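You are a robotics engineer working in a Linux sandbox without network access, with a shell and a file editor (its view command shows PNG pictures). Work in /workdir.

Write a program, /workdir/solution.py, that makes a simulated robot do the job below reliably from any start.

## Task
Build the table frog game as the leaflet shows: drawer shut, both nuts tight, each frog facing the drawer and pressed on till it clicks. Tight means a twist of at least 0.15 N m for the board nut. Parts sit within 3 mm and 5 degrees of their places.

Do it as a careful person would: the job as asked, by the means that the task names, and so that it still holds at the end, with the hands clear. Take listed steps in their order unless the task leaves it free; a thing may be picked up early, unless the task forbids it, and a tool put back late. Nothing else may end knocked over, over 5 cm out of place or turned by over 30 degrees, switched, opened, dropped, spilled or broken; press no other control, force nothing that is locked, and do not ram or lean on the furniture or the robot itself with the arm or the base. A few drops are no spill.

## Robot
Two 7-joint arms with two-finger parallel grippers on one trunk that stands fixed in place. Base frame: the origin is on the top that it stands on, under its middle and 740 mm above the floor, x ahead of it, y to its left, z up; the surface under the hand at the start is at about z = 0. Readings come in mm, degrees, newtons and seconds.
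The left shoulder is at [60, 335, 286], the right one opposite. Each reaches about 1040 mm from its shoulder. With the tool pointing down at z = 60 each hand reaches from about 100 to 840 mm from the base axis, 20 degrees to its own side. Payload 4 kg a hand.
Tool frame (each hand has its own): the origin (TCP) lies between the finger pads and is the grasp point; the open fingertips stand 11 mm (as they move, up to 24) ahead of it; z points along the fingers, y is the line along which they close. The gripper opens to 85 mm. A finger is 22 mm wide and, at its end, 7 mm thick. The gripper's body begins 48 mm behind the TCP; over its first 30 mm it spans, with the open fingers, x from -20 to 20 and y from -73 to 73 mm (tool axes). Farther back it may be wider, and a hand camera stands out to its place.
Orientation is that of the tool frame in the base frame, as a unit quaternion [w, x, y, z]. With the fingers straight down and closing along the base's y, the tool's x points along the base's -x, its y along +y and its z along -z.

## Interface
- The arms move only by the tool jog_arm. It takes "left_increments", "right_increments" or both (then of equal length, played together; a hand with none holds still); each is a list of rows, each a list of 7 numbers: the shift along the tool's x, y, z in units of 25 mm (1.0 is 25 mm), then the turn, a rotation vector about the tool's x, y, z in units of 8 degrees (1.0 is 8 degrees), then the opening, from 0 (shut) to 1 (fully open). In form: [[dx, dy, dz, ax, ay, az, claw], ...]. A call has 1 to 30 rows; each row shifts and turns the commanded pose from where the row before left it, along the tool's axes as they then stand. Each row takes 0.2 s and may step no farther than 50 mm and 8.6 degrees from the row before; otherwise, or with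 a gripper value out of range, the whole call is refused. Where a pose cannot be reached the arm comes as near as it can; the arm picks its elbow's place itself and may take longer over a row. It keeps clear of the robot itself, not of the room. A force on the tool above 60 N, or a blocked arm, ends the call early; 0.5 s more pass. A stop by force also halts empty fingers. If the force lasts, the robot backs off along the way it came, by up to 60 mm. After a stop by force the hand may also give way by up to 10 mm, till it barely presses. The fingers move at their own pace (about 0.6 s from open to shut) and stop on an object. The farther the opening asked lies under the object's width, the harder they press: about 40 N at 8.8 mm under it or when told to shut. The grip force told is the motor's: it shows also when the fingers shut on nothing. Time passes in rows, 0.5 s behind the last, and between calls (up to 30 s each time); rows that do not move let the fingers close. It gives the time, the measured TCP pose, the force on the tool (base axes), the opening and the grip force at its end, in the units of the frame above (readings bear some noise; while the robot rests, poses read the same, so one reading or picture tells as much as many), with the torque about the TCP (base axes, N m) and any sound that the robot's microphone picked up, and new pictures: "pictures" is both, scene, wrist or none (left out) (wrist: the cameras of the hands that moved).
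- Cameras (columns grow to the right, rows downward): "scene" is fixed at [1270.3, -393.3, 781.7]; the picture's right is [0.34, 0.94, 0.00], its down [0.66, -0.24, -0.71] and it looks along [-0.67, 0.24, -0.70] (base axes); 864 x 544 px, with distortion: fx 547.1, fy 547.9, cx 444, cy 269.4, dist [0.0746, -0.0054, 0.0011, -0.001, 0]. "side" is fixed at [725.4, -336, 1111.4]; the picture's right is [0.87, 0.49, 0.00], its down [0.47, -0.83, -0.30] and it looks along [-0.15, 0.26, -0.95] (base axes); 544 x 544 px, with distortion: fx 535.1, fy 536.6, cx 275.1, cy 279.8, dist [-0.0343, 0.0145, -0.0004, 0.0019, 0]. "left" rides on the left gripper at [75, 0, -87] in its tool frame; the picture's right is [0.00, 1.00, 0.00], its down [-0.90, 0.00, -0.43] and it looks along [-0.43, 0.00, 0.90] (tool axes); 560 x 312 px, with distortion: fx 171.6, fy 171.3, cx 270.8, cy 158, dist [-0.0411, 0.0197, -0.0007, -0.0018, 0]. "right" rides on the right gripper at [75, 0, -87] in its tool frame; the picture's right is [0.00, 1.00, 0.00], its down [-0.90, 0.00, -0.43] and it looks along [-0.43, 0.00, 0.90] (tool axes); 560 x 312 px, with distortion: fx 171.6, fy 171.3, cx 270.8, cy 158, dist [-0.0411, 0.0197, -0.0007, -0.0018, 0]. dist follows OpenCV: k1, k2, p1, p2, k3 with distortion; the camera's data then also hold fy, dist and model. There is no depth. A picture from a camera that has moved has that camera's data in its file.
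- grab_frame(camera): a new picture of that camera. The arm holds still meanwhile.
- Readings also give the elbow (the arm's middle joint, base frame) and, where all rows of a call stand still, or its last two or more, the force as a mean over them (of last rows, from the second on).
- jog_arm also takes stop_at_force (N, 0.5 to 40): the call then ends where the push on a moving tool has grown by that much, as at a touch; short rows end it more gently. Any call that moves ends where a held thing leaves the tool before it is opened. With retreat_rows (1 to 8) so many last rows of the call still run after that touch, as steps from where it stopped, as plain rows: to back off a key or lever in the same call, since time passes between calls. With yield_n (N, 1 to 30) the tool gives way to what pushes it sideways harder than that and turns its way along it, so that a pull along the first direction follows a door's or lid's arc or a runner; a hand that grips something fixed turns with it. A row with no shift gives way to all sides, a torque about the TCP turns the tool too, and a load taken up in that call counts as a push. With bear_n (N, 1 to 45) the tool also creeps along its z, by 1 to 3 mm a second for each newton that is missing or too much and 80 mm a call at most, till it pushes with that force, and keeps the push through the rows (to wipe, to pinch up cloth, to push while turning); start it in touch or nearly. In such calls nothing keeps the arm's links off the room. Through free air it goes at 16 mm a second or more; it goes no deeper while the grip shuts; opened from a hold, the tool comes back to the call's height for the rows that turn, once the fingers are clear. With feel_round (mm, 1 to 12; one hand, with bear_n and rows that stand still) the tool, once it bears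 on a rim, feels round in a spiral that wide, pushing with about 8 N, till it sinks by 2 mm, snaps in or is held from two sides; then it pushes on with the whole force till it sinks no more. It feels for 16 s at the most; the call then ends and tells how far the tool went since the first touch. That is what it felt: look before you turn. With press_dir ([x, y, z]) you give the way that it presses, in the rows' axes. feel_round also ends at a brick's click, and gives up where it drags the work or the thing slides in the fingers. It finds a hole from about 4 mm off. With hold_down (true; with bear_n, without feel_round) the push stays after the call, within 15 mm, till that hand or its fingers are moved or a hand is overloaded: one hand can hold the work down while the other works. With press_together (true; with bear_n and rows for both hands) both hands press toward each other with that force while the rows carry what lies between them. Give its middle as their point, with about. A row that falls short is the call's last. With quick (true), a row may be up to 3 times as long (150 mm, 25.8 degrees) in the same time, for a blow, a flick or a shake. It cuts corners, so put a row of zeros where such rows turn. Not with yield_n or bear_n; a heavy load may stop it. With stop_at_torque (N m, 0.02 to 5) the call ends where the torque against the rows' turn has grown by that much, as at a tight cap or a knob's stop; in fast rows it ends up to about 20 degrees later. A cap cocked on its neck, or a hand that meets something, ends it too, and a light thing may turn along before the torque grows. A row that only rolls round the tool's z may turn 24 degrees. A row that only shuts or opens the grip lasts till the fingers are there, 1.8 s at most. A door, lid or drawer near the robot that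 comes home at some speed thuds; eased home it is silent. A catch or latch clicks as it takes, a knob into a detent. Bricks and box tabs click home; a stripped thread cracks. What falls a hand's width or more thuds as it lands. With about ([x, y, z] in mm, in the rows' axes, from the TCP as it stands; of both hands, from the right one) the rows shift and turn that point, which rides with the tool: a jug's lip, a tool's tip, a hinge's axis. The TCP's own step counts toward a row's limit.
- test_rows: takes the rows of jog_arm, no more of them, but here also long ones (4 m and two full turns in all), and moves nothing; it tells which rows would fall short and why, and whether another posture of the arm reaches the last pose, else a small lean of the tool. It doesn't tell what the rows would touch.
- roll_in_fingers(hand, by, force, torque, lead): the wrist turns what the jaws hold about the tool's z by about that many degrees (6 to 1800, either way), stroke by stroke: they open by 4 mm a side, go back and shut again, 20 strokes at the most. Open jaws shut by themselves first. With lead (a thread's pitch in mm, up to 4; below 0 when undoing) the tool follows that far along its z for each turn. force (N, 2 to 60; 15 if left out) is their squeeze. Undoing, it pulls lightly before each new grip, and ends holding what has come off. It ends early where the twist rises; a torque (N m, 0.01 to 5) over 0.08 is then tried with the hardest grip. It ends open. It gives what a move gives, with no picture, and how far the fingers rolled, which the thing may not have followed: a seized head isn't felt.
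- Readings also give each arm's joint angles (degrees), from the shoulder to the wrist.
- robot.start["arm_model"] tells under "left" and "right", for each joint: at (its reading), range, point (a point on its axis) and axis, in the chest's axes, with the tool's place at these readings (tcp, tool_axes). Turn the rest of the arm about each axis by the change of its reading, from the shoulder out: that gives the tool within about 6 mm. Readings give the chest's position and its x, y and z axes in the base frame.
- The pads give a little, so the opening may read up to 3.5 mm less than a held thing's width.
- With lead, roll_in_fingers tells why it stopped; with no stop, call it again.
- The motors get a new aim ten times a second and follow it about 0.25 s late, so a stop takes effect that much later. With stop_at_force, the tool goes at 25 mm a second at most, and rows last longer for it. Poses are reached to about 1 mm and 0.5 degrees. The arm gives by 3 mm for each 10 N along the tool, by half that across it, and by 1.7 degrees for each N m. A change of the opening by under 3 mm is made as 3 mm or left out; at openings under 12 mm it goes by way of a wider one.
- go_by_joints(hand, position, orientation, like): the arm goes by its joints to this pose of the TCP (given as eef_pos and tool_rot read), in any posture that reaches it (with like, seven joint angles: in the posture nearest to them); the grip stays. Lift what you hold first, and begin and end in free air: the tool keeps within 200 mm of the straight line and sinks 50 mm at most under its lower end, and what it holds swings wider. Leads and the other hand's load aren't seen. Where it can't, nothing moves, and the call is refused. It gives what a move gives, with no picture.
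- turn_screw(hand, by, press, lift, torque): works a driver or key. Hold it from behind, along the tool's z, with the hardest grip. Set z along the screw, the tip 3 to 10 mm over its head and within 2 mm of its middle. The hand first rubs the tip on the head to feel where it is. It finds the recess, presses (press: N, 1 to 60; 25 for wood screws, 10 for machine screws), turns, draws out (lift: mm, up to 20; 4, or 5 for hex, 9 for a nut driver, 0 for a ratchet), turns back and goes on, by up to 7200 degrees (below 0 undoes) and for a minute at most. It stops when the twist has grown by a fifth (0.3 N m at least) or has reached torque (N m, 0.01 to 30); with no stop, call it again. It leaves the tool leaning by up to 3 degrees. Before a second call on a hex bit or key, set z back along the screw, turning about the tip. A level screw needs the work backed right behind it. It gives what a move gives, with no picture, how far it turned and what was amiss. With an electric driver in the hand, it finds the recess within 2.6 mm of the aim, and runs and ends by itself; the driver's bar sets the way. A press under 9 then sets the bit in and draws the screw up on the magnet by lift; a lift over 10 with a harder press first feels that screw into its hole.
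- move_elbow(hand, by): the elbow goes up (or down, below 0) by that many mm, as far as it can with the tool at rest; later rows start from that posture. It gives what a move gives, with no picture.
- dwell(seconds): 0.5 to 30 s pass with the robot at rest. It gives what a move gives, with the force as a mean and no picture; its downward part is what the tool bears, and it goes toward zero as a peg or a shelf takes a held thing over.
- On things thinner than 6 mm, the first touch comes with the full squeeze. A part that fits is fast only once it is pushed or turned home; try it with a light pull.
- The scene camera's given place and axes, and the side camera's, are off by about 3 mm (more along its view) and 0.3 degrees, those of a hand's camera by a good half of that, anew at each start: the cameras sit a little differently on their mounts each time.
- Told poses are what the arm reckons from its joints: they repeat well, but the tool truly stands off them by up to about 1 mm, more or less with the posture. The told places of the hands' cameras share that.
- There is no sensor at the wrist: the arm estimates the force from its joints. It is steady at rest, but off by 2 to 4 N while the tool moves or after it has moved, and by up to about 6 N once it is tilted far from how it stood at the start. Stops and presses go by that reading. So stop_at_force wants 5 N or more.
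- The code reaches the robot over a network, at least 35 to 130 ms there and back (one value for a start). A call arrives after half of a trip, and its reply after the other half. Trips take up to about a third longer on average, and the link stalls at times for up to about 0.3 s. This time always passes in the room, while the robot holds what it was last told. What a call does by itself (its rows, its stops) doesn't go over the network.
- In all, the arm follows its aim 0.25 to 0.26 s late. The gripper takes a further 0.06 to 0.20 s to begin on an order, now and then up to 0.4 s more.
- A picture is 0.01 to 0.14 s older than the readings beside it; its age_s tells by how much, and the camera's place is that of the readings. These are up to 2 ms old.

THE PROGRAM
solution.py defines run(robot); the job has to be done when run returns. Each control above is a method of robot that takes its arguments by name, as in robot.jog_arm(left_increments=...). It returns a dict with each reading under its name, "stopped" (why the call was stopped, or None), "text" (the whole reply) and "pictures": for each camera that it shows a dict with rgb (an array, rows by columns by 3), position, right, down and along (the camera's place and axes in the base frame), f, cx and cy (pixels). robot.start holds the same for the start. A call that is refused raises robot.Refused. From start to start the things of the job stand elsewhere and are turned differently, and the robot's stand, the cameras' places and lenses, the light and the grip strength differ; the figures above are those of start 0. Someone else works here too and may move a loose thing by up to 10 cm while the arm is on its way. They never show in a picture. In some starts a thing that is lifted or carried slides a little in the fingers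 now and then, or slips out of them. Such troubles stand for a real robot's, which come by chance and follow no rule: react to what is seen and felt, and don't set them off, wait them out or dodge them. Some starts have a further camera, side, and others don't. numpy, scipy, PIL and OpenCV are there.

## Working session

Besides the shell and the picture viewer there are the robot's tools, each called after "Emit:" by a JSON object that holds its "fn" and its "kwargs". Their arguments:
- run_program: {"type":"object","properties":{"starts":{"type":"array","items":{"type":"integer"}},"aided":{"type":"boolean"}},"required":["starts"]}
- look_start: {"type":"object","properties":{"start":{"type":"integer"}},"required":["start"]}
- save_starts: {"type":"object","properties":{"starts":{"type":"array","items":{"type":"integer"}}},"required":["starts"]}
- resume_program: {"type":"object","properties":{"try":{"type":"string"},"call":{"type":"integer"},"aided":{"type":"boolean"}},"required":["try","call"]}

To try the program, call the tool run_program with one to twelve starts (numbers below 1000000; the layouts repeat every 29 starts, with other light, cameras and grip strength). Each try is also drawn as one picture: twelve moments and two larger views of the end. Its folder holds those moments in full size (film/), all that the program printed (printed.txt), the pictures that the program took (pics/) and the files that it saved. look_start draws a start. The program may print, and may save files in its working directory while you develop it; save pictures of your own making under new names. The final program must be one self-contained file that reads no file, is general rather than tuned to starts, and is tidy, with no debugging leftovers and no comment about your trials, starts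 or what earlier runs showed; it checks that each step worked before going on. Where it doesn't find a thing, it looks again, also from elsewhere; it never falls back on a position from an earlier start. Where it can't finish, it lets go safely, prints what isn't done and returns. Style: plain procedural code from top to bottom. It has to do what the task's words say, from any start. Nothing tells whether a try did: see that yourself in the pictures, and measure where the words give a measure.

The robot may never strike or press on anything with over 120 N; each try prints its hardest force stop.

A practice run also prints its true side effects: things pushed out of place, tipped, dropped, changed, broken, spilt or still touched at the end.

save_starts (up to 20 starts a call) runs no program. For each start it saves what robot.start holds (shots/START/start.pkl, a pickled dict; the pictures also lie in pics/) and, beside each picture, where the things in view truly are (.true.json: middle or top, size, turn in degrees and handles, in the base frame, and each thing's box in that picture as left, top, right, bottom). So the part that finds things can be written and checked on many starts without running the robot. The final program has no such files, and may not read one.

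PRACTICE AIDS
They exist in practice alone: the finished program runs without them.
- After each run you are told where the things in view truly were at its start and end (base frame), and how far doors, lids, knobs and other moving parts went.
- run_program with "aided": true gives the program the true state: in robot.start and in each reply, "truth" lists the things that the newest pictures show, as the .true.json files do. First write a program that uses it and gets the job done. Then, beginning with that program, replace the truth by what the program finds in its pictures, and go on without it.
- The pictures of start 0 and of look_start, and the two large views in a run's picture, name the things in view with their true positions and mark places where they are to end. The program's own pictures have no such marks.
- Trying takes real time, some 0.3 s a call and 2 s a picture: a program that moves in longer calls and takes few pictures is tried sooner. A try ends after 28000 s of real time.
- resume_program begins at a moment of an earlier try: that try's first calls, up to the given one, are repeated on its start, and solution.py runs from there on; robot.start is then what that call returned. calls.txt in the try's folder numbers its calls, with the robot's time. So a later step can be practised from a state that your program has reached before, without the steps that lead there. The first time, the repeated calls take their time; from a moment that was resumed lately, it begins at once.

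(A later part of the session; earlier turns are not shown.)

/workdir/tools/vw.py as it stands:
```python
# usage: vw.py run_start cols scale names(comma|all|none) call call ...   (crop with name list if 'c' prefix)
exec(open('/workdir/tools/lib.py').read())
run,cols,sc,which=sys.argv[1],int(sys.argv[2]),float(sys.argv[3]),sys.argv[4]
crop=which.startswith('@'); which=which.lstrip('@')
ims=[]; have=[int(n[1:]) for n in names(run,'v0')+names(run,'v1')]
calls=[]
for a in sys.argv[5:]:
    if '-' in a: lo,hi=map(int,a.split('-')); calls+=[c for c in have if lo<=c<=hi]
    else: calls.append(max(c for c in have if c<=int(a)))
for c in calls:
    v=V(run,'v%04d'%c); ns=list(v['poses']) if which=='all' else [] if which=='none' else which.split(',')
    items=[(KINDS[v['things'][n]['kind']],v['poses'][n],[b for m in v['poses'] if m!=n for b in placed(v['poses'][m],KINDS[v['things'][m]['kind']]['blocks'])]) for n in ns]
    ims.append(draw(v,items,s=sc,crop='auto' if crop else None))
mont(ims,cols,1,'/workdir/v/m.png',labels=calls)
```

View /workdir/v/m.png

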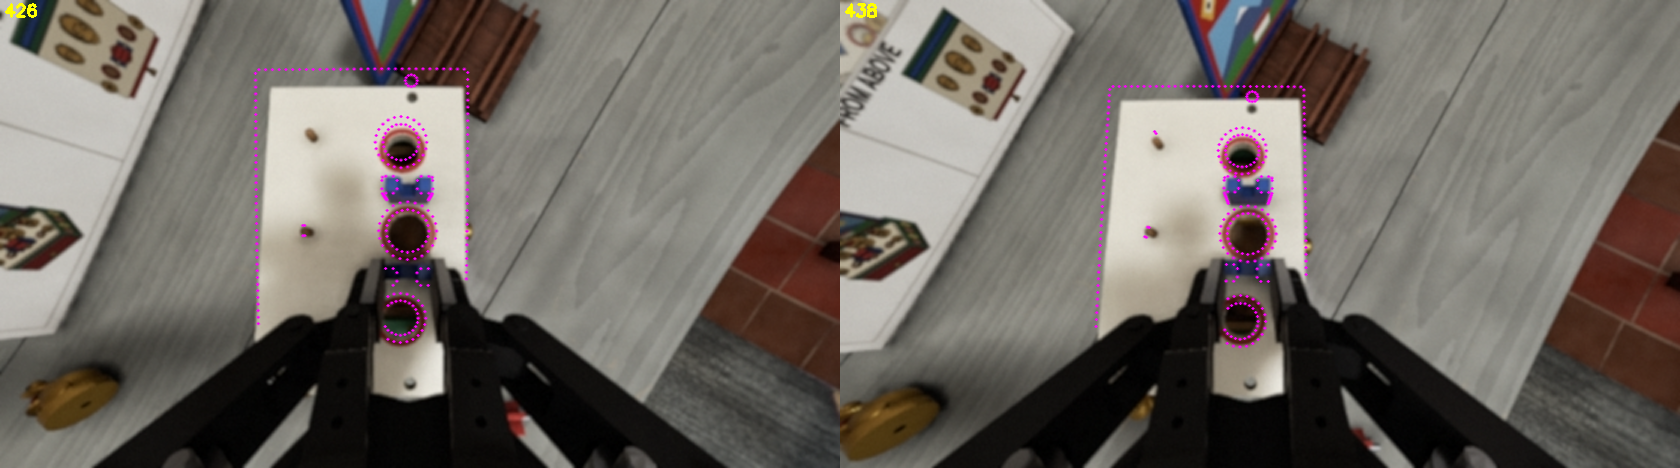

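```bash
cd /workdir && f=runs/029_start41/log.txt; n=$(grep -n "TROUBLE" $f | head -1 | cut -d: -f1); sed -n "$((n-8)),\$p" $f | grep -v "witness\| aim " | head -75 | cut -c1-200
```

```text
 406.4 c127   off the way [ 16.   -1.4 -21.9 142.5 -31.5 -11.8  33.8] [ 82.79  44.59   3.16 108.83 -76.47 -35.66  33.82]
 413.0 c130   held drawer 0.95 [1.09 0.47 -0.37 | 0.42 -0.41 -0.09] 1 ERR 0.1 0.0 -1.1 y0.4 t0.3
 416.7 c132   set down drawer [0.59 -0.37 -1.06 | 0.15 -0.02 -0.10] [2.6, 0.8, 2.7]
 419.8 c135   locate drawer 0.81 [0.01 0.45 -1.79 | 0.00 0.10 -0.07]  1 ERR 0.6 -0.2 -1.8 y-0.1 t0.1
 419.8 c135 fetch drawer 22 20 ['62', '66', '71']
 419.8 c135 pick drawer ('drawer', 'right', 63) 62 [390.6 -200.2 -1.8 | yaw -30.1 tilt 0.1] [391.2 -251.1 39.0 | yaw -30.1 tilt 0.1]
 434.2 c140   locate drawer 0.91 [-0.73 -1.34 0.75 | 0.00 -0.09 -0.28]  1 ERR -0.7 -1.0 -1.0 y-0.4 t0.0
 439.6 c144   grasp [0.45 -0.08 -0.23 | 0.10 -0.02 0.37] opening 0.0 of 28.7 37.3
 442.3 c146 TROUBLE the fingers didn't get hold of the drawer
 451.6 c151   locate drawer 0.85 [-84.26 -43.30 -0.58 | -0.13 -0.05 0.64]  2 ERR -1.3 -0.7 -1.6 y0.3 t0.1
 451.6 c151   locate drawer 0.85 [-0.01 0.04 0.07 | 0.02 0.02 -0.01]  2 ERR -1.3 -0.7 -1.5 y0.3 t0.1
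 451.6 c151 workplace [475.0 0.0 0.0 | yaw 15.0 tilt 0.0] move ['wheel'] ['84']
 451.6 c151 stopover wheel [650.0 140.0 0.0 | yaw 60.1 tilt 0.0]
 451.6 c151 pick wheel ('wheel', 'right', 17) 28 [537.4 -203.2 -0.2 | yaw 47.2 tilt 0.0] [533.8 -207.0 29.4 | yaw 47.2 tilt 20.0]
 467.9 c154   locate wheel 0.69 [0.64 -0.17 0.08 | 0.01 -0.00 -0.67]  1 ERR -1.1 0.1 -0.4 y0.5 t0.0
 473.3 c158   grasp [0.53 0.66 -0.62 | 0.36 -0.05 -0.13] opening 25.2 of 25.4 46.9
 476.3 c161   held wheel 0.64 [-2.59 0.16 3.81 | 0.00 -0.33 0.29] 1 ERR! -1.0 -0.4 -4.0 y0.5 t0.5
 483.9 c165   held wheel 0.65 [-1.71 0.29 3.10 | -0.17 -0.91 0.01] 1 ERR! -1.2 -0.4 -2.7 y-0.1 t0.9
 487.6 c167   set down wheel [-0.14 -0.09 -1.71 | -0.13 -0.01 -0.08] [-0.3, -0.9, -0.5]
 490.2 c170   locate wheel 0.88 [0.24 0.14 -0.15 | 0.00 0.00 -0.22]  1 ERR -1.0 -0.9 -0.4 y-0.2 t0.0
 490.2 c170 workplace [475.0 0.0 0.0 | yaw 15.0 tilt 0.0] move [] ['59']
 490.2 c170 fetch cabinet 18 16 ['27', '29', '29']
 490.2 c170 pick cabinet ('cabinet', 'right', 5) 27 [474.0 -49.5 -0.9 | yaw -29.9 tilt 0.1] [505.4 5.0 74.3 | yaw -29.9 tilt 0.1]
 505.4 c174   locate cabinet 0.82 [0.69 0.17 -0.58 | 0.15 0.06 -0.00]  1 ERR -0.4 -0.9 -1.5 y0.1 t0.2
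 510.7 c178   grasp [0.90 -0.67 -0.36 | -0.21 0.06 -0.13] opening 24.0 of 24 46.4
 514.8 c181   held cabinet 0.75 [-1.43 0.78 -0.75 | 1.22 -0.09 0.01] 1 ERR -0.6 -0.7 -0.7 y0.2 t0.4
 517.9 c183   held cabinet 0.73 [-1.98 1.01 -2.62 | 2.03 0.20 -0.26] 1 ERR -1.7 -0.4 0.5 y0.7 t1.2
 520.0 c185     <jog_arm> {'stop_at_force': 7} stopped in row 6 (right hand): touch
 522.2 c185   set down cabinet [0.14 0.34 1.74 | -0.05 -0.16 0.09] [1.2, -0.5, -11.9]
 525.5 c188   locate cabinet 0.78 [0.25 -0.74 -1.97 | 0.15 0.05 -0.35]  1 ERR -0.5 -1.4 -2.0 y-0.3 t0.2
 525.5 c188 workplace [475.5 -0.3 0.0 | yaw 14.7 tilt 0.0] stay [] ['14']
 525.5 c188 fetch drawer 18 12 ['88', '91', '91']
 525.5 c188 pick drawer ('drawer', 'right', 64) 88 [294.7 -195.7 -1.5 | yaw -29.7 tilt 0.1] [300.0 -249.0 38.5 | yaw -29.8 tilt 20.0]
 538.6 c191   locate drawer 0.85 [-0.46 0.78 0.42 | 0.09 0.03 -0.24]  1 ERR -1.3 0.2 -1.1 y0.0 t0.0
 544.1 c195   grasp [-0.14 -0.05 -0.29 | 0.06 -0.02 0.25] opening 28.8 of 28.7 46.6
 547.1 c198   held drawer 0.85 [0.18 0.38 0.42 | 0.11 -0.21 -0.01] 1 ERR -1.5 -0.4 -1.2 y-0.1 t0.1
 557.3 c201   watch left [-1.96 333.95 119.75 | 124.14 -0.00 0.13]
 557.3 c202   held drawer 0.87 [0.34 0.46 0.44 | 0.23 -0.42 -0.08] 1 ERR -1.3 -0.6 -0.9 y-0.5 t0.5
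 557.3 c203   held drawer 0.71 [0.34 0.43 0.27 | 0.13 -0.48 -0.05] 2 ERR -1.2 -0.6 -0.8 y-0.4 t0.5
 557.3 c203   locate cabinet 0.60 [-18.23 2.73 -0.01 | 0.27 -0.09 6.39]  2 ERR! -18.8 -3.6 -2.0 y6.1 t0.4
 557.3 c203 TROUBLE the cabinet has moved
 557.3 c203 fetch drawer 18 1 ['33']
 571.0 c206   watch left [-1.97 334.63 120.61 | 123.94 0.14 0.18]
 571.0 c207   held drawer 0.86 [0.25 0.42 0.47 | 0.23 -0.18 -0.04] 1 ERR -1.7 -0.9 -1.3 y0.1 t-0.4
 571.0 c208   held drawer 0.73 [0.23 0.43 0.51 | 0.27 -0.19 -0.03] 2 ERR -1.7 -0.9 -1.3 y0.1 t-0.4
 571.0 c208   locate cabinet 0.41 [0.21 0.46 0.32 | -0.18 0.10 -6.42]  2 ERR! -18.7 -2.9 -1.6 y-0.3 t0.2
 571.0 c208 TROUBLE the cabinet isn't where it was
 597.3 c216   locate cabinet 0.84 [18.17 -3.87 -0.01 | -0.39 0.13 -6.42]  2 ERR -0.4 -0.4 -2.0 y-0.3 t0.1
 597.3 c216   locate cabinet 0.86 [-0.00 -0.00 0.06 | -0.01 -0.03 0.00]  2 ERR -0.5 -0.4 -1.9 y-0.3 t0.1
 597.3 c216 fetch drawer 18 1 ['35']
 605.2 c218     <go_by_joints> {'hand': 'right'} heard: thud / stopped (right hand): the held thing left the tool; the commanded pose is now the measured one
 608.2 c218 TROUBLE the drawer slipped out of the fingers
 631.0 c225   best drawer [('1.31 0.89', '[513.9 -223.6 -2.8 | yaw 6.7 tilt 0.3]'), ('1.31 0.88', '[513.9 -223.4 -2.0 | yaw 6.7 tilt 0.0]')] ERR! -2.0 -0.5 -2.8 y-0.3 t0.3
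 650.0 c231   best drawer [('1.33 0.89', '[514.2 -223.4 -2.1 | yaw 6.7 tilt 0.3]'), ('1.33 0.90', '[514.3 -223.4 -1.7 | yaw 6.7 tilt 0.1]')] ERR -1.7 -0.4 -2.1 y-0.3 t0.3
 650.0 c231 workplace [475.0 0.0 0.0 | yaw -75.0 tilt 0.0] move ['board'] ['121']
 650.0 c231 handover board ('board', 'right', 30) ('board', 'left', 17)
 650.0 c231 pick board ('board', 'right', 30) 25 [286.9 45.5 -0.5 | yaw -84.9 tilt 0.0] [261.8 17.3 37.2 | yaw -84.9 tilt 15.0]
 670.2 c235   locate board 0.84 [-0.30 -0.28 -0.35 | 0.01 -0.03 -0.09]  1 ERR -1.4 -1.2 -1.3 y-0.0 t0.0
 675.5 c239   grasp [1.37 0.39 0.72 | 0.14 0.05 -0.12] opening 24.0 of 24 47.3
 678.5 c242   held board 0.79 [-1.51 0.37 -0.12 | -0.02 -0.08 0.05] 1 ERR -1.1 -1.3 -1.3 y-0.1 t0.1
 683.0 c245   held board 0.86 [-1.51 0.27 -0.07 | -0.18 -0.23 0.13] 1 ERR -0.7 -0.8 -1.6 y-0.3 t-0.2
 683.0 c245 pick board ('board', 'left', 17) 15 [528.4 108.4 377.9 | yaw -87.3 tilt 42.8] [482.7 133.6 392.2 | yaw 72.9 tilt 42.9]
 690.0 c248   locate board 0.80 [-1.42 1.22 0.26 | -0.08 -0.36 0.18]  1 ERR -0.1 0.2 -0.6 y-0.4 t-0.5
 695.1 c252   grasp [0.07 -0.23 -0.11 | -0.08 -0.15 -0.01] opening 24.0 of 24 46.8
 697.9 c255   held board 0.80 [-0.02 0.26 0.20 | 0.08 0.12 0.19] 1 ERR -0.1 0.1 -0.6 y-0.5 t-0.5
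 697.9 c255 workplace [300.0 -50.0 0.0 | yaw 105.0 tilt 0.0] move [] ['74']
 697.9 c255 stopover board [270.0 40.0 0.0 | yaw 104.7 tilt 0.0]
 710.2 c256   off the way [ 73.7  -0.1  65.7  97.2   2.7  62.7 -69.2] [-26.04  -6.06   0.76  89.61   0.08  96.45  -3.19]
 723.5 c260   held board 0.74 [-0.03 0.15 0.18 | 0.05 0.18 0.19] 1 ERR -1.1 -0.0 -0.5 y-0.3 t0.1
 727.2 c262   set down board [-0.37 0.45 -0.77 | 0.06 -0.10 0.01] [-0.9, -1.6, 3.1]
 729.8 c265   locate board 0.85 [-0.59 -0.33 -0.41 | -0.01 -0.11 0.02]  1 ERR -0.9 0.0 -0.9 y-0.3 t0.1
 729.8 c265 fetch cabinet 20 18 ['27', '30', '33']
 729.8 c265 pick cabinet ('cabinet', 'right', 6) 27 [475.5 0.6 -1.9 | yaw 14.7 tilt 0.1] [463.4 62.6 72.7 | yaw 14.7 tilt 15.1]
 742.2 c271   locate cabinet 0.78 [-0.80 -0.88 0.20 | 0.05 -0.13 0.08]  1 ERR -1.1 -1.5 -1.7 y-0.2 t0.1
 748.5 c275   grasp [0.38 -0.09 0.34 | -0.21 0.08 0.10] opening 24.0 of 24 46.2
```

```bash
cd /workdir && f=runs/029_start41/log.txt; sed -n '/ c275 /,$p' $f | grep -v "witness\| aim " | head -22 | cut -c1-200; echo ...;  sed -n '/ c275 /,$p' $f | grep  "workplace\|set down" | head -30 | cut -c1-140 | tail -8; python3 tools/vw.py 29_41 2 1.5 cabinet,drawer 202 203 281 284 >/dev/null
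```

```text
 748.5 c275   grasp [0.38 -0.09 0.34 | -0.21 0.08 0.10] opening 24.0 of 24 46.2
 752.2 c278   held cabinet 0.69 [-0.75 0.68 -2.99 | 1.70 -0.17 -0.32] 1 ERR -1.7 -0.2 -0.7 y0.5 t0.7
 756.2 c280   held cabinet 0.72 [0.28 1.28 -1.22 | 0.96 0.19 -0.33] 1 ERR -0.2 -0.1 -1.6 y-0.1 t0.7
 758.2 c282     <jog_arm> {'stop_at_force': 7} stopped in row 4 (right hand): touch
 759.5 c282   set down cabinet [0.40 -1.77 17.67 | -0.90 -0.28 -0.01] [-0.8, -1.1, -7.8]
 762.1 c283 TROUBLE something is in the way under the cabinet
 762.1 c283 workplace [300.8 -48.4 0.0 | yaw 105.4 tilt 0.0] stay ['board'] ['57']
 762.1 c283 stopover cabinet [470.0 -20.0 0.0 | yaw 105.4 tilt 0.0]
 770.8 c285   held cabinet 0.27 [3.05 0.53 7.79 | 0.05 1.27 0.05] 1 ERR! -0.2 -1.7 -10.8 y0.2 t-10.8
 773.4 c287     <jog_arm> {'stop_at_force': 7} stopped in row 4 (right hand): touch
 774.8 c287   set down cabinet [0.79 0.11 14.46 | -0.24 -0.09 -0.01] [-1.3, 0.3, -12.3]
 776.5 c288 TROUBLE something is in the way under the cabinet
 776.5 c288 workplace [475.0 0.0 0.0 | yaw -75.0 tilt 0.0] move ['board'] ['121']
 776.5 c288 stopover cabinet [450.0 -20.0 0.0 | yaw 105.4 tilt 0.0]
 784.5 c290   held cabinet 0.29 [2.80 -0.53 9.48 | -0.17 0.33 -0.43] 1 ERR! -0.5 -2.2 -11.6 y0.9 t-10.0
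 786.4 c292     <jog_arm> {'stop_at_force': 7} stopped in row 4 (right hand): touch
 787.9 c292   set down cabinet [-0.17 0.03 13.15 | -0.18 0.38 -0.02] [-0.4, -0.9, -10.8]
 789.8 c293 TROUBLE something is in the way under the cabinet
 789.8 c293 workplace [475.0 0.0 0.0 | yaw -75.0 tilt 0.0] move ['board'] ['122']
 789.8 c293 stopover cabinet [490.0 0.0 0.0 | yaw -164.6 tilt 0.0]
 801.9 c295   held cabinet 0.25 [1.89 0.32 3.54 | 0.15 -0.02 -0.46] 1 ERR! -0.0 -0.4 -6.7 y0.6 t-9.4
 803.8 c297     <jog_arm> {'stop_at_force': 7} stopped in row 5 (right hand): touch
...
 935.1 c339   set down cabinet [-0.77 -0.22 7.33 | -0.10 0.42 -0.38] [0.3, -0.2, -12.6]
 937.0 c340 workplace [475.0 0.0 0.0 | yaw -75.0 tilt 0.0] move ['board'] ['122']
 948.4 c344   set down cabinet [-0.61 0.42 6.95 | -0.05 0.17 -0.16] [-0.1, 1.1, -12.0]
 993.2 c371 workplace [225.0 -250.0 0.0 | yaw 150.0 tilt 0.0] move ['nut 2', 'small frog 2'] ['187', '167']
1042.1 c377   set down board [0.17 -0.28 -0.97 | 0.13 -0.23 0.03] [-1.0, -1.1, 2.4]
1070.2 c395   set down nut 2 [0.14 -0.16 -1.00 | 0.02 0.13 -0.30] [0.3, -1.7, 0.3]
1072.8 c398 workplace [325.0 -25.0 0.0 | yaw -45.0 tilt 0.0] move ['board'] ['116']
1125.2 c423 workplace [325.0 -25.0 0.0 | yaw -45.0 tilt 0.0] move [] ['66']
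```

View /workdir/v/m.png

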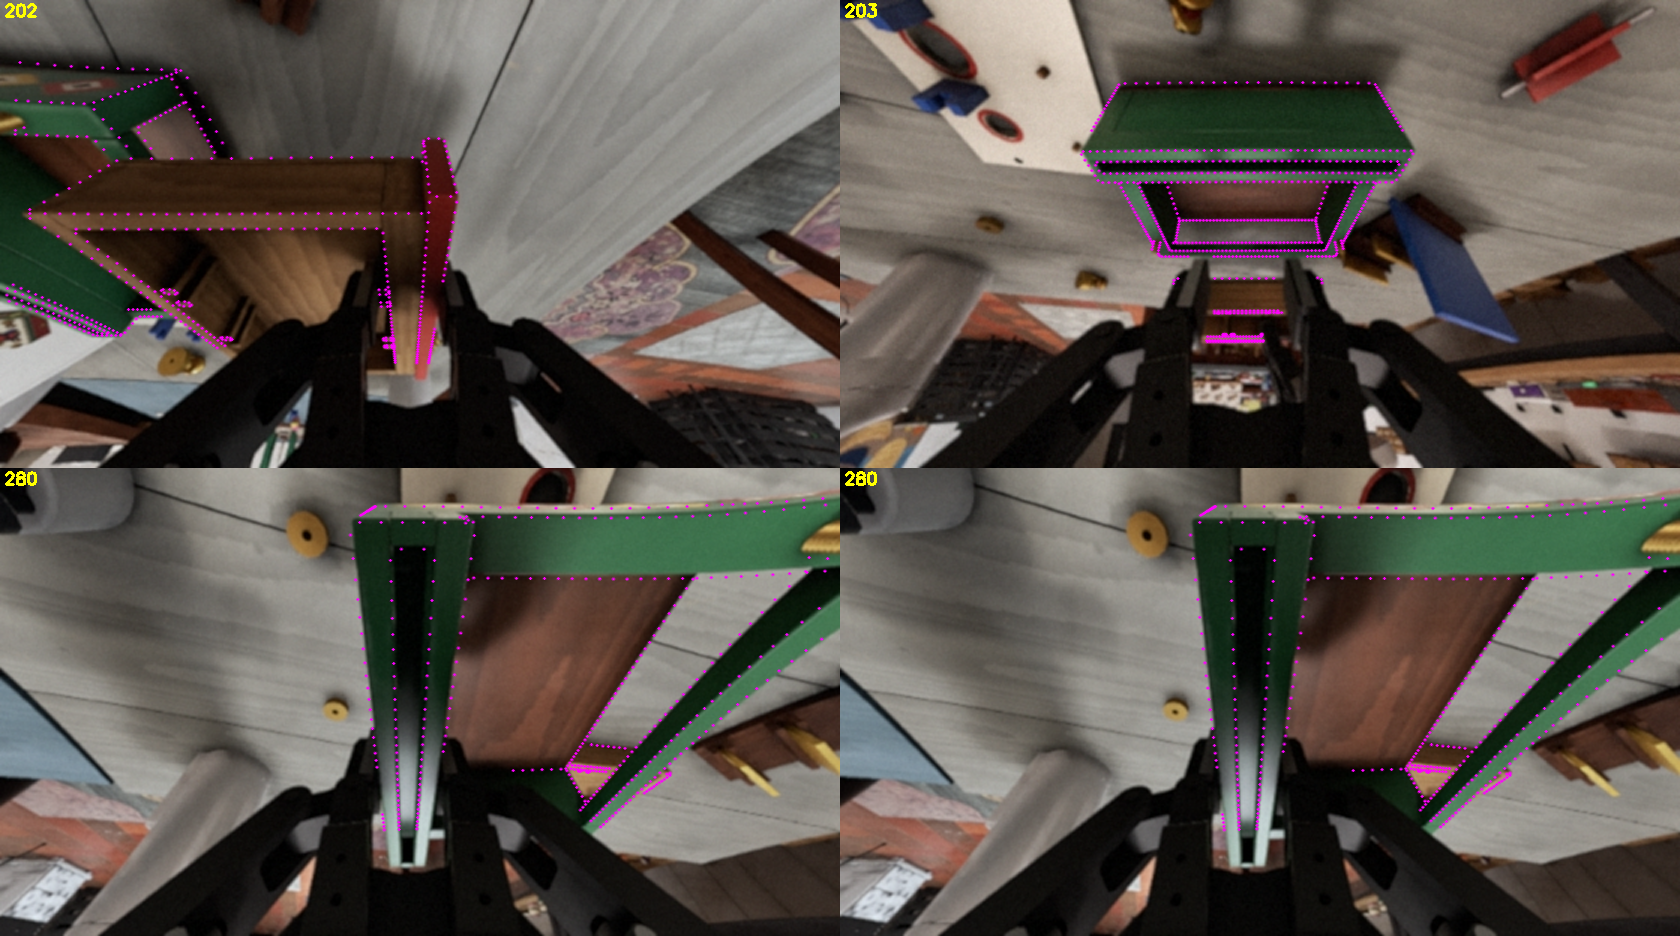

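```bash
cd /workdir && for s in 34 39; do f=runs/029_start$s/log.txt; n=$(grep -n "DROPPING backboard" $f | head -1 | cut -d: -f1); sed -n "$n,\$p" $f | grep -v "witness\| aim " | head -19 | cut -c1-230; echo; done; f=runs/029_start33/log.txt; n=$(grep -n "DROPPING backboard" $f | head -1 | cut -d: -f1); sed -n "$n,\$p" $f | grep -v "witness\| aim \|at the edge\|raised [1346]\|locate cab\|REFUSED\|stop_at_force\|fetch" | head -95 | cut -c1-170
```

```text
1588.8 c570 DROPPING backboard [464.5 -18.2 222.8 | yaw 106.2 tilt 0.3]
1588.8 c571     <jog_arm> {} heard: thud
1591.1 c572 TROUBLE dropped
1604.6 c579 TROUBLE no free way for the right arm
1608.4 c583 TROUBLE no free way for the right arm
1611.7 c587 TROUBLE no free way for the right arm
1614.9 c591 TROUBLE no free way for the right arm
1618.1 c595 TROUBLE no free way for the right arm
1621.4 c599 TROUBLE no free way for the right arm
1624.6 c603 TROUBLE no free way for the right arm
1627.8 c607 TROUBLE no free way for the right arm
1631.2 c611 TROUBLE no free way for the right arm
1634.4 c615 TROUBLE no free way for the right arm
1637.7 c619 TROUBLE no free way for the right arm
1640.9 c623 TROUBLE no free way for the right arm
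1644.1 c627 TROUBLE no free way for the right arm
1647.4 c631 TROUBLE no free way for the right arm
1650.6 c635 TROUBLE no free way for the right arm
1653.9 c639 TROUBLE no free way for the right arm

1598.2 c549 DROPPING backboard [680.1 31.7 19.7 | yaw -12.1 tilt 9.4]
1600.7 c551 TROUBLE dropped
1623.9 c559   locate holder 0.93 [-1.30 -0.93 0.14 | 0.14 0.01 0.17]  2 ERR 0.8 1.0 -0.2 y-0.2 t0.0
1657.0 c567   best backboard [('1.22 0.83', '[678.1 31.4 10.1 | yaw 167.9 tilt 9.2]'), ('0.65 0.52', '[682.4 43.7 0.9 | yaw 168.4 tilt 0.1]'), ('0.59 0.43', '[683.2 52.2 1.1 | yaw -11.8 tilt 0.0]')] ERR! 1.2 0.4 -0.8 y179.9 t0.2
1676.7 c573   best backboard [('1.31 0.89', '[678.2 32.1 9.4 | yaw -12.3 tilt 8.9]'), ('0.64 0.42', '[684.9 43.7 0.3 | yaw -12.2 tilt 0.0]'), ('0.58 0.46', '[684.9 43.7 0.3 | yaw 167.8 tilt 0.0]')] ERR 1.2 0.8 -1.3 y-0.3 t-0.1
1676.7 c573 fetch backboard 11 5 ['32', '40', '43']
1676.7 c573 pick backboard ('backboard', 'left', 0) 32 [678.2 32.1 9.4 | yaw -12.3 tilt 8.9] [652.6 56.7 128.4 | yaw 167.7 tilt 8.9]
1697.2 c578   locate holder 0.88 [0.36 -0.09 -0.10 | -0.10 0.06 0.16]  1 ERR 1.2 0.9 -0.3 y-0.1 t0.1
1697.2 c578   locate backboard 0.97 [-0.26 -0.02 -0.18 | -0.04 0.19 0.05]  1 ERR 1.4 0.8 -1.7 y-0.1 t0.0
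1703.0 c582   grasp [-0.17 -0.10 -0.25 | -0.10 0.40 0.09] opening 8.0 of 8 45.0
1706.4 c585   held backboard 0.96 [-0.22 -0.20 3.02 | -0.07 -0.18 -0.05] 1 ERR! 1.4 -0.4 -4.9 y-0.3 t-0.0
1706.4 c585   no way [ 32.4  54.6  37.4  46.  141.4 -87.6   6.3] [ 45.33  25.25   0.07  83.68  -0.04  70.94 105.14]
1706.4 c585   no way [ 32.4  54.6  37.4  46.  141.4 -87.6   6.3] [ 45.33  25.25   0.07  83.68  -0.04  70.94 105.14]
1706.4 c585   no way [ 32.4  54.6  37.4  46.  141.4 -87.6   6.3] [ 45.33  25.25   0.07  83.68  -0.04  70.94 105.14]
1706.4 c585   no way [ 32.4  54.6  37.4  46.  141.4 -87.6   6.3] [ 45.33  25.25   0.07  83.68  -0.04  70.94 105.14]
1706.4 c585 TROUBLE no free way for the left arm
1706.4 c585 fetch backboard 11 1 ['6']
1706.4 c585   no way [ 32.4  54.6  37.4  46.  141.4 -87.6   6.3] [ 45.22  25.07   0.07  83.39  -0.24  71.39 105.37]
1706.4 c585   no way [ 32.4  54.6  37.4  46.  141.4 -87.6   6.3] [ 45.22  25.07   0.07  83.39  -0.24  71.39 105.37]

1809.8 c641 DROPPING backboard [446.3 84.0 133.1 | yaw 4.7 tilt 0.3]
1812.3 c643 TROUBLE dropped
1848.8 c656   best backboard [('1.29 0.83', '[452.5 207.5 5.0 | yaw -175.8 tilt 59.0]'), ('1.00 0.58', '[452.3 212.5 4.1 | yaw 4.2 tilt 89.9]'), ('0.89 0.47', '[461.0 92.
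1867.3 c662   best backboard [('1.26 0.79', '[452.6 206.9 4.4 | yaw 4.6 tilt 59.8]'), ('0.83 0.42', '[452.2 214.7 3.8 | yaw 2.5 tilt 89.8]')] ERR -0.1 0.7 1.6 y-0.4 t0.8
1882.0 c666   locate backboard 0.74 [0.04 1.84 -0.74 | 0.79 -0.52 1.29]  2 ERR -0.7 1.8 2.1 y-0.3 t1.6
1892.1 c670 drag backboard [-20.   0.   0.] 2 [452.5 208.4 5.7 | yaw 4.7 tilt 60.6] [457.4 153.8 68.5 | yaw -29.9 tilt 0.1] [0.2, -2.9, 3.1]
1893.6 c671   dragged [438.4 154.2 64.4 | yaw -29.9 tilt 0.2] [0.9, -3.5, 3.0]
1896.0 c672 TROUBLE the backboard had to be drawn into the open
1917.2 c679   best backboard [('1.39 0.93', '[452.0 211.2 2.5 | yaw 4.4 tilt 62.6]'), ('0.61 0.20', '[471.5 91.8 3.1 | yaw -170.5 tilt 89.2]')] ERR -0.7 1.6 1.0 y-0.6 t-1
1935.1 c685   best backboard [('1.13 0.68', '[452.4 209.8 5.9 | yaw 4.5 tilt 64.8]'), ('0.61 0.20', '[455.8 92.4 3.9 | yaw -179.9 tilt 89.9]')] ERR -0.1 -1.0 2.1 y-0.5 t0
1949.8 c689   locate backboard 0.93 [-0.31 -1.48 -2.36 | -1.29 0.07 0.10]  2 ERR -0.5 1.1 1.0 y-0.4 t-0.4
1960.4 c693 drag backboard [-40.   0.   0.] 3 [452.0 211.3 3.5 | yaw 4.6 tilt 63.6] [458.2 154.7 48.2 | yaw -30.1 tilt 0.2] [1.0, -2.3, 3.0]
1962.5 c694   dragged [417.9 154.8 41.2 | yaw -30.1 tilt 0.2] [1.2, -2.9, 1.3]
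1964.9 c695 TROUBLE the backboard had to be drawn into the open
1985.9 c702   best backboard [('1.46 1.00', '[450.9 221.2 4.8 | yaw 4.6 tilt 89.6]'), ('1.43 1.00', '[461.0 94.2 4.3 | yaw 4.6 tilt 89.6]')] ERR 0.0 -0.6 0.4 y-0.4 t0.4
2005.0 c708   best backboard [('1.41 0.95', '[460.6 96.9 4.4 | yaw -175.5 tilt 89.7]'), ('1.39 0.96', '[460.5 97.6 4.6 | yaw -175.5 tilt 89.7]')] ERR! -0.4 2.7 0.7 y179.5
2021.3 c712   locate backboard 0.88 [0.36 0.00 -0.63 | 0.30 -0.21 -0.07]  2 ERR -0.5 2.0 0.4 y179.3 t-0.0
2021.3 c712 raise [365.7 153.3 0.0 | yaw 4.3 tilt 0.0] 180 right 50 50
2027.3 c714   off the way [-17.8  -3.2   8.3  70.    0.5 113.1  -3.9] [-26.    -6.02   0.75  89.59   0.08  96.44  -3.24]
2062.3 c730   pinched [-26.58 -0.42 -4.85 | -0.02 -0.51 0.06] [7.1, -3.2, 0.7]
2071.4 c735   raised 75 [-1.63 0.97 2.94 | -0.03 -0.01 -0.35] [2.0, -1.9, 8.0]
2073.2 c736   raised 90 [-0.25 -0.32 6.91 | 0.02 -0.11 0.23] [1.6, -2.3, 1.2]
2073.2 c738   plumb 0.49 -40.5 [1.26 -6.81 0.80 | 0.05 -13.40 -0.69] ERR! -35.7 -7.8 -1.6 y-179.8 t-0.1
2080.7 c741 TROUBLE the backboard had to be stood up
2114.9 c753   locate backboard 0.71 [88.99 56.23 129.20 | -127.53 -126.15 5.05]  2 ERR! -1.9 3.6 -0.0 y1.2 t-2.7
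2114.9 c753   locate backboard 0.78 [-2.47 -3.35 2.78 | -2.72 1.58 -0.62]  2 ERR -0.9 1.0 0.4 y-0.4 t0.1
2141.1 c762   locate backboard 0.93 [0.15 0.21 0.38 | 0.07 -0.11 -0.01]  2 ERR -0.9 0.6 0.3 y-0.3 t-0.0
2141.1 c762 raise [210.4 139.2 0.0 | yaw 4.7 tilt 0.0] 180 right 50 50
2179.1 c776   pinched [-26.93 -1.38 -5.25 | 0.01 -0.74 0.21] [6.9, -1.5, 0.5]
2188.3 c781   raised 75 [-1.04 -0.44 2.64 | 0.01 -0.24 -0.01] [2.0, -2.9, 3.0]
2190.1 c782   raised 90 [-0.19 -0.34 9.63 | -0.24 0.22 0.02] [-0.2, -2.2, 0.9]
2190.1 c784   plumb 0.36 -45.9 [0.90 -0.12 1.41 | -0.20 -15.27 -2.17] ERR! -120.1 -12.0 83.2 y179.9 t0.1
2197.7 c787 TROUBLE the backboard had to be stood up
2236.1 c797   locate backboard 0.80 [86.54 100.73 -4.06 | 0.27 2.31 -91.88]  2 ERR 0.7 1.4 -1.9 y0.1 t1.3
2236.1 c797   locate backboard 0.76 [-0.51 -1.10 0.38 | 1.23 0.33 1.96]  2 ERR 0.9 0.9 0.5 y-0.2 t0.0
2263.4 c805   locate backboard 0.91 [1.12 0.15 0.50 | 0.09 0.03 -0.10]  2 ERR -0.2 0.4 0.5 y-0.3 t-0.1
2274.3 c809 drag backboard [-100.  -80.    0.] 6 [291.8 213.3 4.4 | yaw -177.3 tilt 89.9] [292.6 148.4 31.7 | yaw -60.1 tilt 0.3] [-0.2, -0.9, 1.6]
2278.9 c810   dragged [194.8 71.0 31.6 | yaw -60.1 tilt 0.3] [1.5, 3.7, 5.9]
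2281.4 c811 TROUBLE the backboard had to be drawn into the open
2290.5 c816   locate backboard 0.94 [22.08 0.40 0.44 | 0.15 -21.03 -0.24]  2 ERR -0.5 1.2 0.2 y-0.2 t-0.1
2290.5 c816   locate backboard 0.95 [0.02 -0.21 0.04 | -0.07 0.08 0.29]  2 ERR -0.6 1.2 0.3 y-0.3 t-0.1
2298.3 c820   locate backboard 0.92 [0.04 0.11 -0.01 | -0.01 0.00 0.03]  2 ERR -0.6 1.2 0.2 y-0.3 t-0.1
2309.8 c824 drag backboard [  0. -40.   0.] 3 [169.7 131.8 4.1 | yaw -156.3 tilt 89.9] [194.7 72.1 31.7 | yaw -30.1 tilt 0.3] [-0.1, 1.0, 1.3]
2311.8 c825   dragged [194.5 33.3 31.6 | yaw -29.9 tilt 0.5] [-1.6, 2.6, 8.6]
2314.2 c826 TROUBLE the backboard had to be drawn into the open
2327.8 c832   locate backboard 0.83 [6.06 -0.58 -2.19 | -0.20 -4.58 0.04]  2 ERR -0.5 1.0 0.5 y0.3 t0.1
2336.6 c836   locate backboard 0.71 [0.24 0.23 0.24 | 0.01 0.04 0.08]  2 ERR -0.6 0.6 0.3 y0.2 t0.1
2336.6 c836 raise [163.2 91.0 0.0 | yaw -61.8 tilt 0.0] 128 right 0 50
2373.3 c852   pinched [-28.30 -0.02 -5.02 | 0.12 -0.24 0.11] [4.1, -6.4, 2.0]
2382.5 c857   raised 75 [-1.70 -0.04 1.51 | 0.14 0.20 0.34] [1.7, -2.0, 6.3]
2384.3 c858   raised 90 [0.63 0.12 3.04 | 0.07 -0.06 -0.42] [2.4, -5.3, 5.0]
2384.3 c860   plumb 0.45 -16.2 [7.94 0.01 1.28 | 0.42 -7.25 -0.53] ERR! -7.0 9.5 0.3 y-8.3 t-0.7
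2392.1 c863 TROUBLE the backboard had to be stood up
2425.8 c874   locate backboard 0.91 [-1.93 11.70 4.60 | 89.88 7.03 6.52]  2 ERR 0.3 1.4 0.5 y-0.2 t0.1
2425.8 c874   locate backboard 0.91 [-0.11 -0.10 -0.00 | -0.06 0.04 0.19]  2 ERR 0.3 1.5 0.5 y-0.1 t0.0
2448.9 c881   locate backboard 0.94 [0.93 -0.28 -0.30 | 0.01 0.07 0.14]  2 ERR -0.3 0.6 0.2 y-0.1 t0.0
2448.9 c881 raise [163.2 93.5 0.0 | yaw 126.9 tilt 0.0] 128 left 50 0
2500.6 c899   pinched [-28.93 0.63 -5.14 | 0.02 -0.15 0.18] [-3.4, 6.1, -0.1]
2509.8 c904   raised 75 [-6.21 -7.13 20.12 | 0.25 -0.22 -0.21] [-0.2, 1.3, -0.8]
2511.6 c905   raised 90 [3.76 -8.83 23.63 | -0.33 0.44 -0.16] [-3.1, 5.4, -2.1]
2511.6 c907   plumb 0.29 -22.7 [4.30 -0.77 -0.38 | 0.12 -10.58 -0.01] ERR! 40.3 -51.8 57.8 y-0.1 t-79.4
2519.2 c910 TROUBLE the backboard had to be stood up
2547.6 c921   locate backboard 0.87 [-0.93 2.43 4.24 | 89.87 -0.92 -0.98]  2 ERR 1.0 2.1 0.4 y-0.3 t-0.1
2547.6 c921   locate backboard 0.87 [-0.02 0.10 0.03 | 0.11 0.02 0.02]  2 ERR 0.9 2.1 0.4 y-0.2 t-0.0
2570.5 c929   locate backboard 0.87 [1.48 0.11 -0.30 | 0.01 0.28 -0.15]  2 ERR -0.3 0.9 0.5 y0.0 t-0.0
2570.5 c929 raise [173.3 79.1 0.0 | yaw 126.0 tilt 0.0] 128 left 50 0
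2619.4 c947   pinched [-17.62 -0.39 -7.59 | -0.25 -0.45 0.02] [-1.8, 3.0, 3.1]
2628.6 c952   raised 75 [-6.65 -7.85 20.31 | -0.20 -0.15 -0.01] [0.2, 2.8, 0.7]
2630.6 c953   raised 90 [0.45 -8.90 23.37 | 0.17 0.29 0.14] [0.5, 1.7, 0.2]
2630.6 c955   plumb 0.32 -12.1 [-1.95 0.17 0.42 | 0.22 -5.45 0.69] ERR! 36.3 -50.2 59.8 y0.7 t-84.5
2637.9 c958 TROUBLE the backboard had to be stood up
2664.0 c969   locate backboard 0.85 [-2.04 8.89 4.34 | 89.90 0.02 0.11]  2 ERR 0.6 1.9 0.5 y0.1 t-0.1
2664.0 c969   locate backboard 0.84 [0.02 0.08 0.02 | 0.09 -0.01 -0.04]  2 ERR 0.6 1.9 0.4 y0.1 t-0.0
2685.2 c976   locate backboard 0.95 [1.18 -0.31 -0.01 | 0.02 0.17 0.02]  2 ERR -0.5 1.1 0.1 y0.3 t0.0
2685.2 c976 raise [181.3 69.5 0.0 | yaw 126.3 tilt 0.0] 128 left 50 0
2724.5 c985   off the way [-124.5   43.6  139.5   95.2   42.8  117.8  -13.9] [ 85.75  44.66 -28.6   92.99  49.92  59.91 -10.87]
2729.4 c988   off the way [-101.2   44.9  106.1   93.5   49.7  104.9  -10.7] [ 85.75  44.66 -28.6   92.99  49.92  59.91 -10.87]
2764.9 c1001   pinched [-28.16 0.26 -5.41 | -0.51 -0.41 0.00] [-2.8, 5.9, 0.2]
2774.0 c1006   raised 75 [-6.11 -6.89 20.26 | 0.02 -0.30 0.21] [-0.9, 3.0, -0.7]
2775.8 c1007   raised 90 [4.07 -8.05 21.60 | 0.07 0.56 -0.48] [-2.7, 6.9, -3.0]
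2775.8 c1009   plumb 0.33 14.5 [-11.08 -1.14 0.13 | -0.02 6.47 -0.52] ERR! 38.9 -50.4 60.2 y-0.2 t-83.5
2783.3 c1012 TROUBLE the backboard had to be stood up
2796.5 c1017   off the way [ 35.9  10.5 -90.4  69.6  34.5  60.5  27.9] [-25.97  -6.05   0.73  89.6    0.08  96.45  -3.29]
2799.3 c1018   off the way [  40.7   17.8 -100.    68.2   50.3   67.8   20. ] [-25.97  -6.05   0.73  89.6    0.08  96.45  -3.29]
2801.8 c1020   off the way [ 40.7  17.8 -99.9  68.2  50.3  67.8  20. ] [-25.97  -6.05   0.73  89.6    0.08  96.45  -3.29]
2804.3 c1022   off the way [ 40.7  17.8 -99.9  68.2  50.3  67.8  20. ] [-25.97  -6.05   0.73  89.6    0.08  96.45  -3.29]
2804.3 c1022 TROUBLE no free way for the right arm
2806.9 c1024   off the way [ 40.7  17.8 -99.9  68.2  50.3  67.8  20. ] [-25.97  -6.05   0.73  89.6    0.08  96.45  -3.29]
2809.4 c1026   off the way [ 40.7  17.8 -99.9  68.2  50.3  67.8  20. ] [-25.97  -6.05   0.73  89.6    0.08  96.45  -3.29]
2811.9 c1028   off the way [ 40.7  17.8 -99.9  68.2  50.3  67.8  20. ] [-25.97  -6.05   0.73  89.6    0.08  96.45  -3.29]
2814.4 c1030   off the way [ 40.7  17.8 -99.9  68.2  50.3  67.8  20. ] [-25.97  -6.05   0.73  89.6    0.08  96.45  -3.29]
2814.4 c1030 TROUBLE no free way for the right arm
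2817.1 c1032   off the way [ 40.7  17.8 -99.9  68.2  50.3  67.8  20. ] [-25.97  -6.05   0.73  89.6    0.08  96.45  -3.29]
2819.7 c1034   off the way [ 40.7  17.8 -99.9  68.2  50.3  67.8  20. ] [-25.97  -6.05   0.73  89.6    0.08  96.45  -3.29]
2822.2 c1036   off the way [ 40.7  17.8 -99.9  68.2  50.3  67.8  20. ] [-25.97  -6.05   0.73  89.6    0.08  96.45  -3.29]
```

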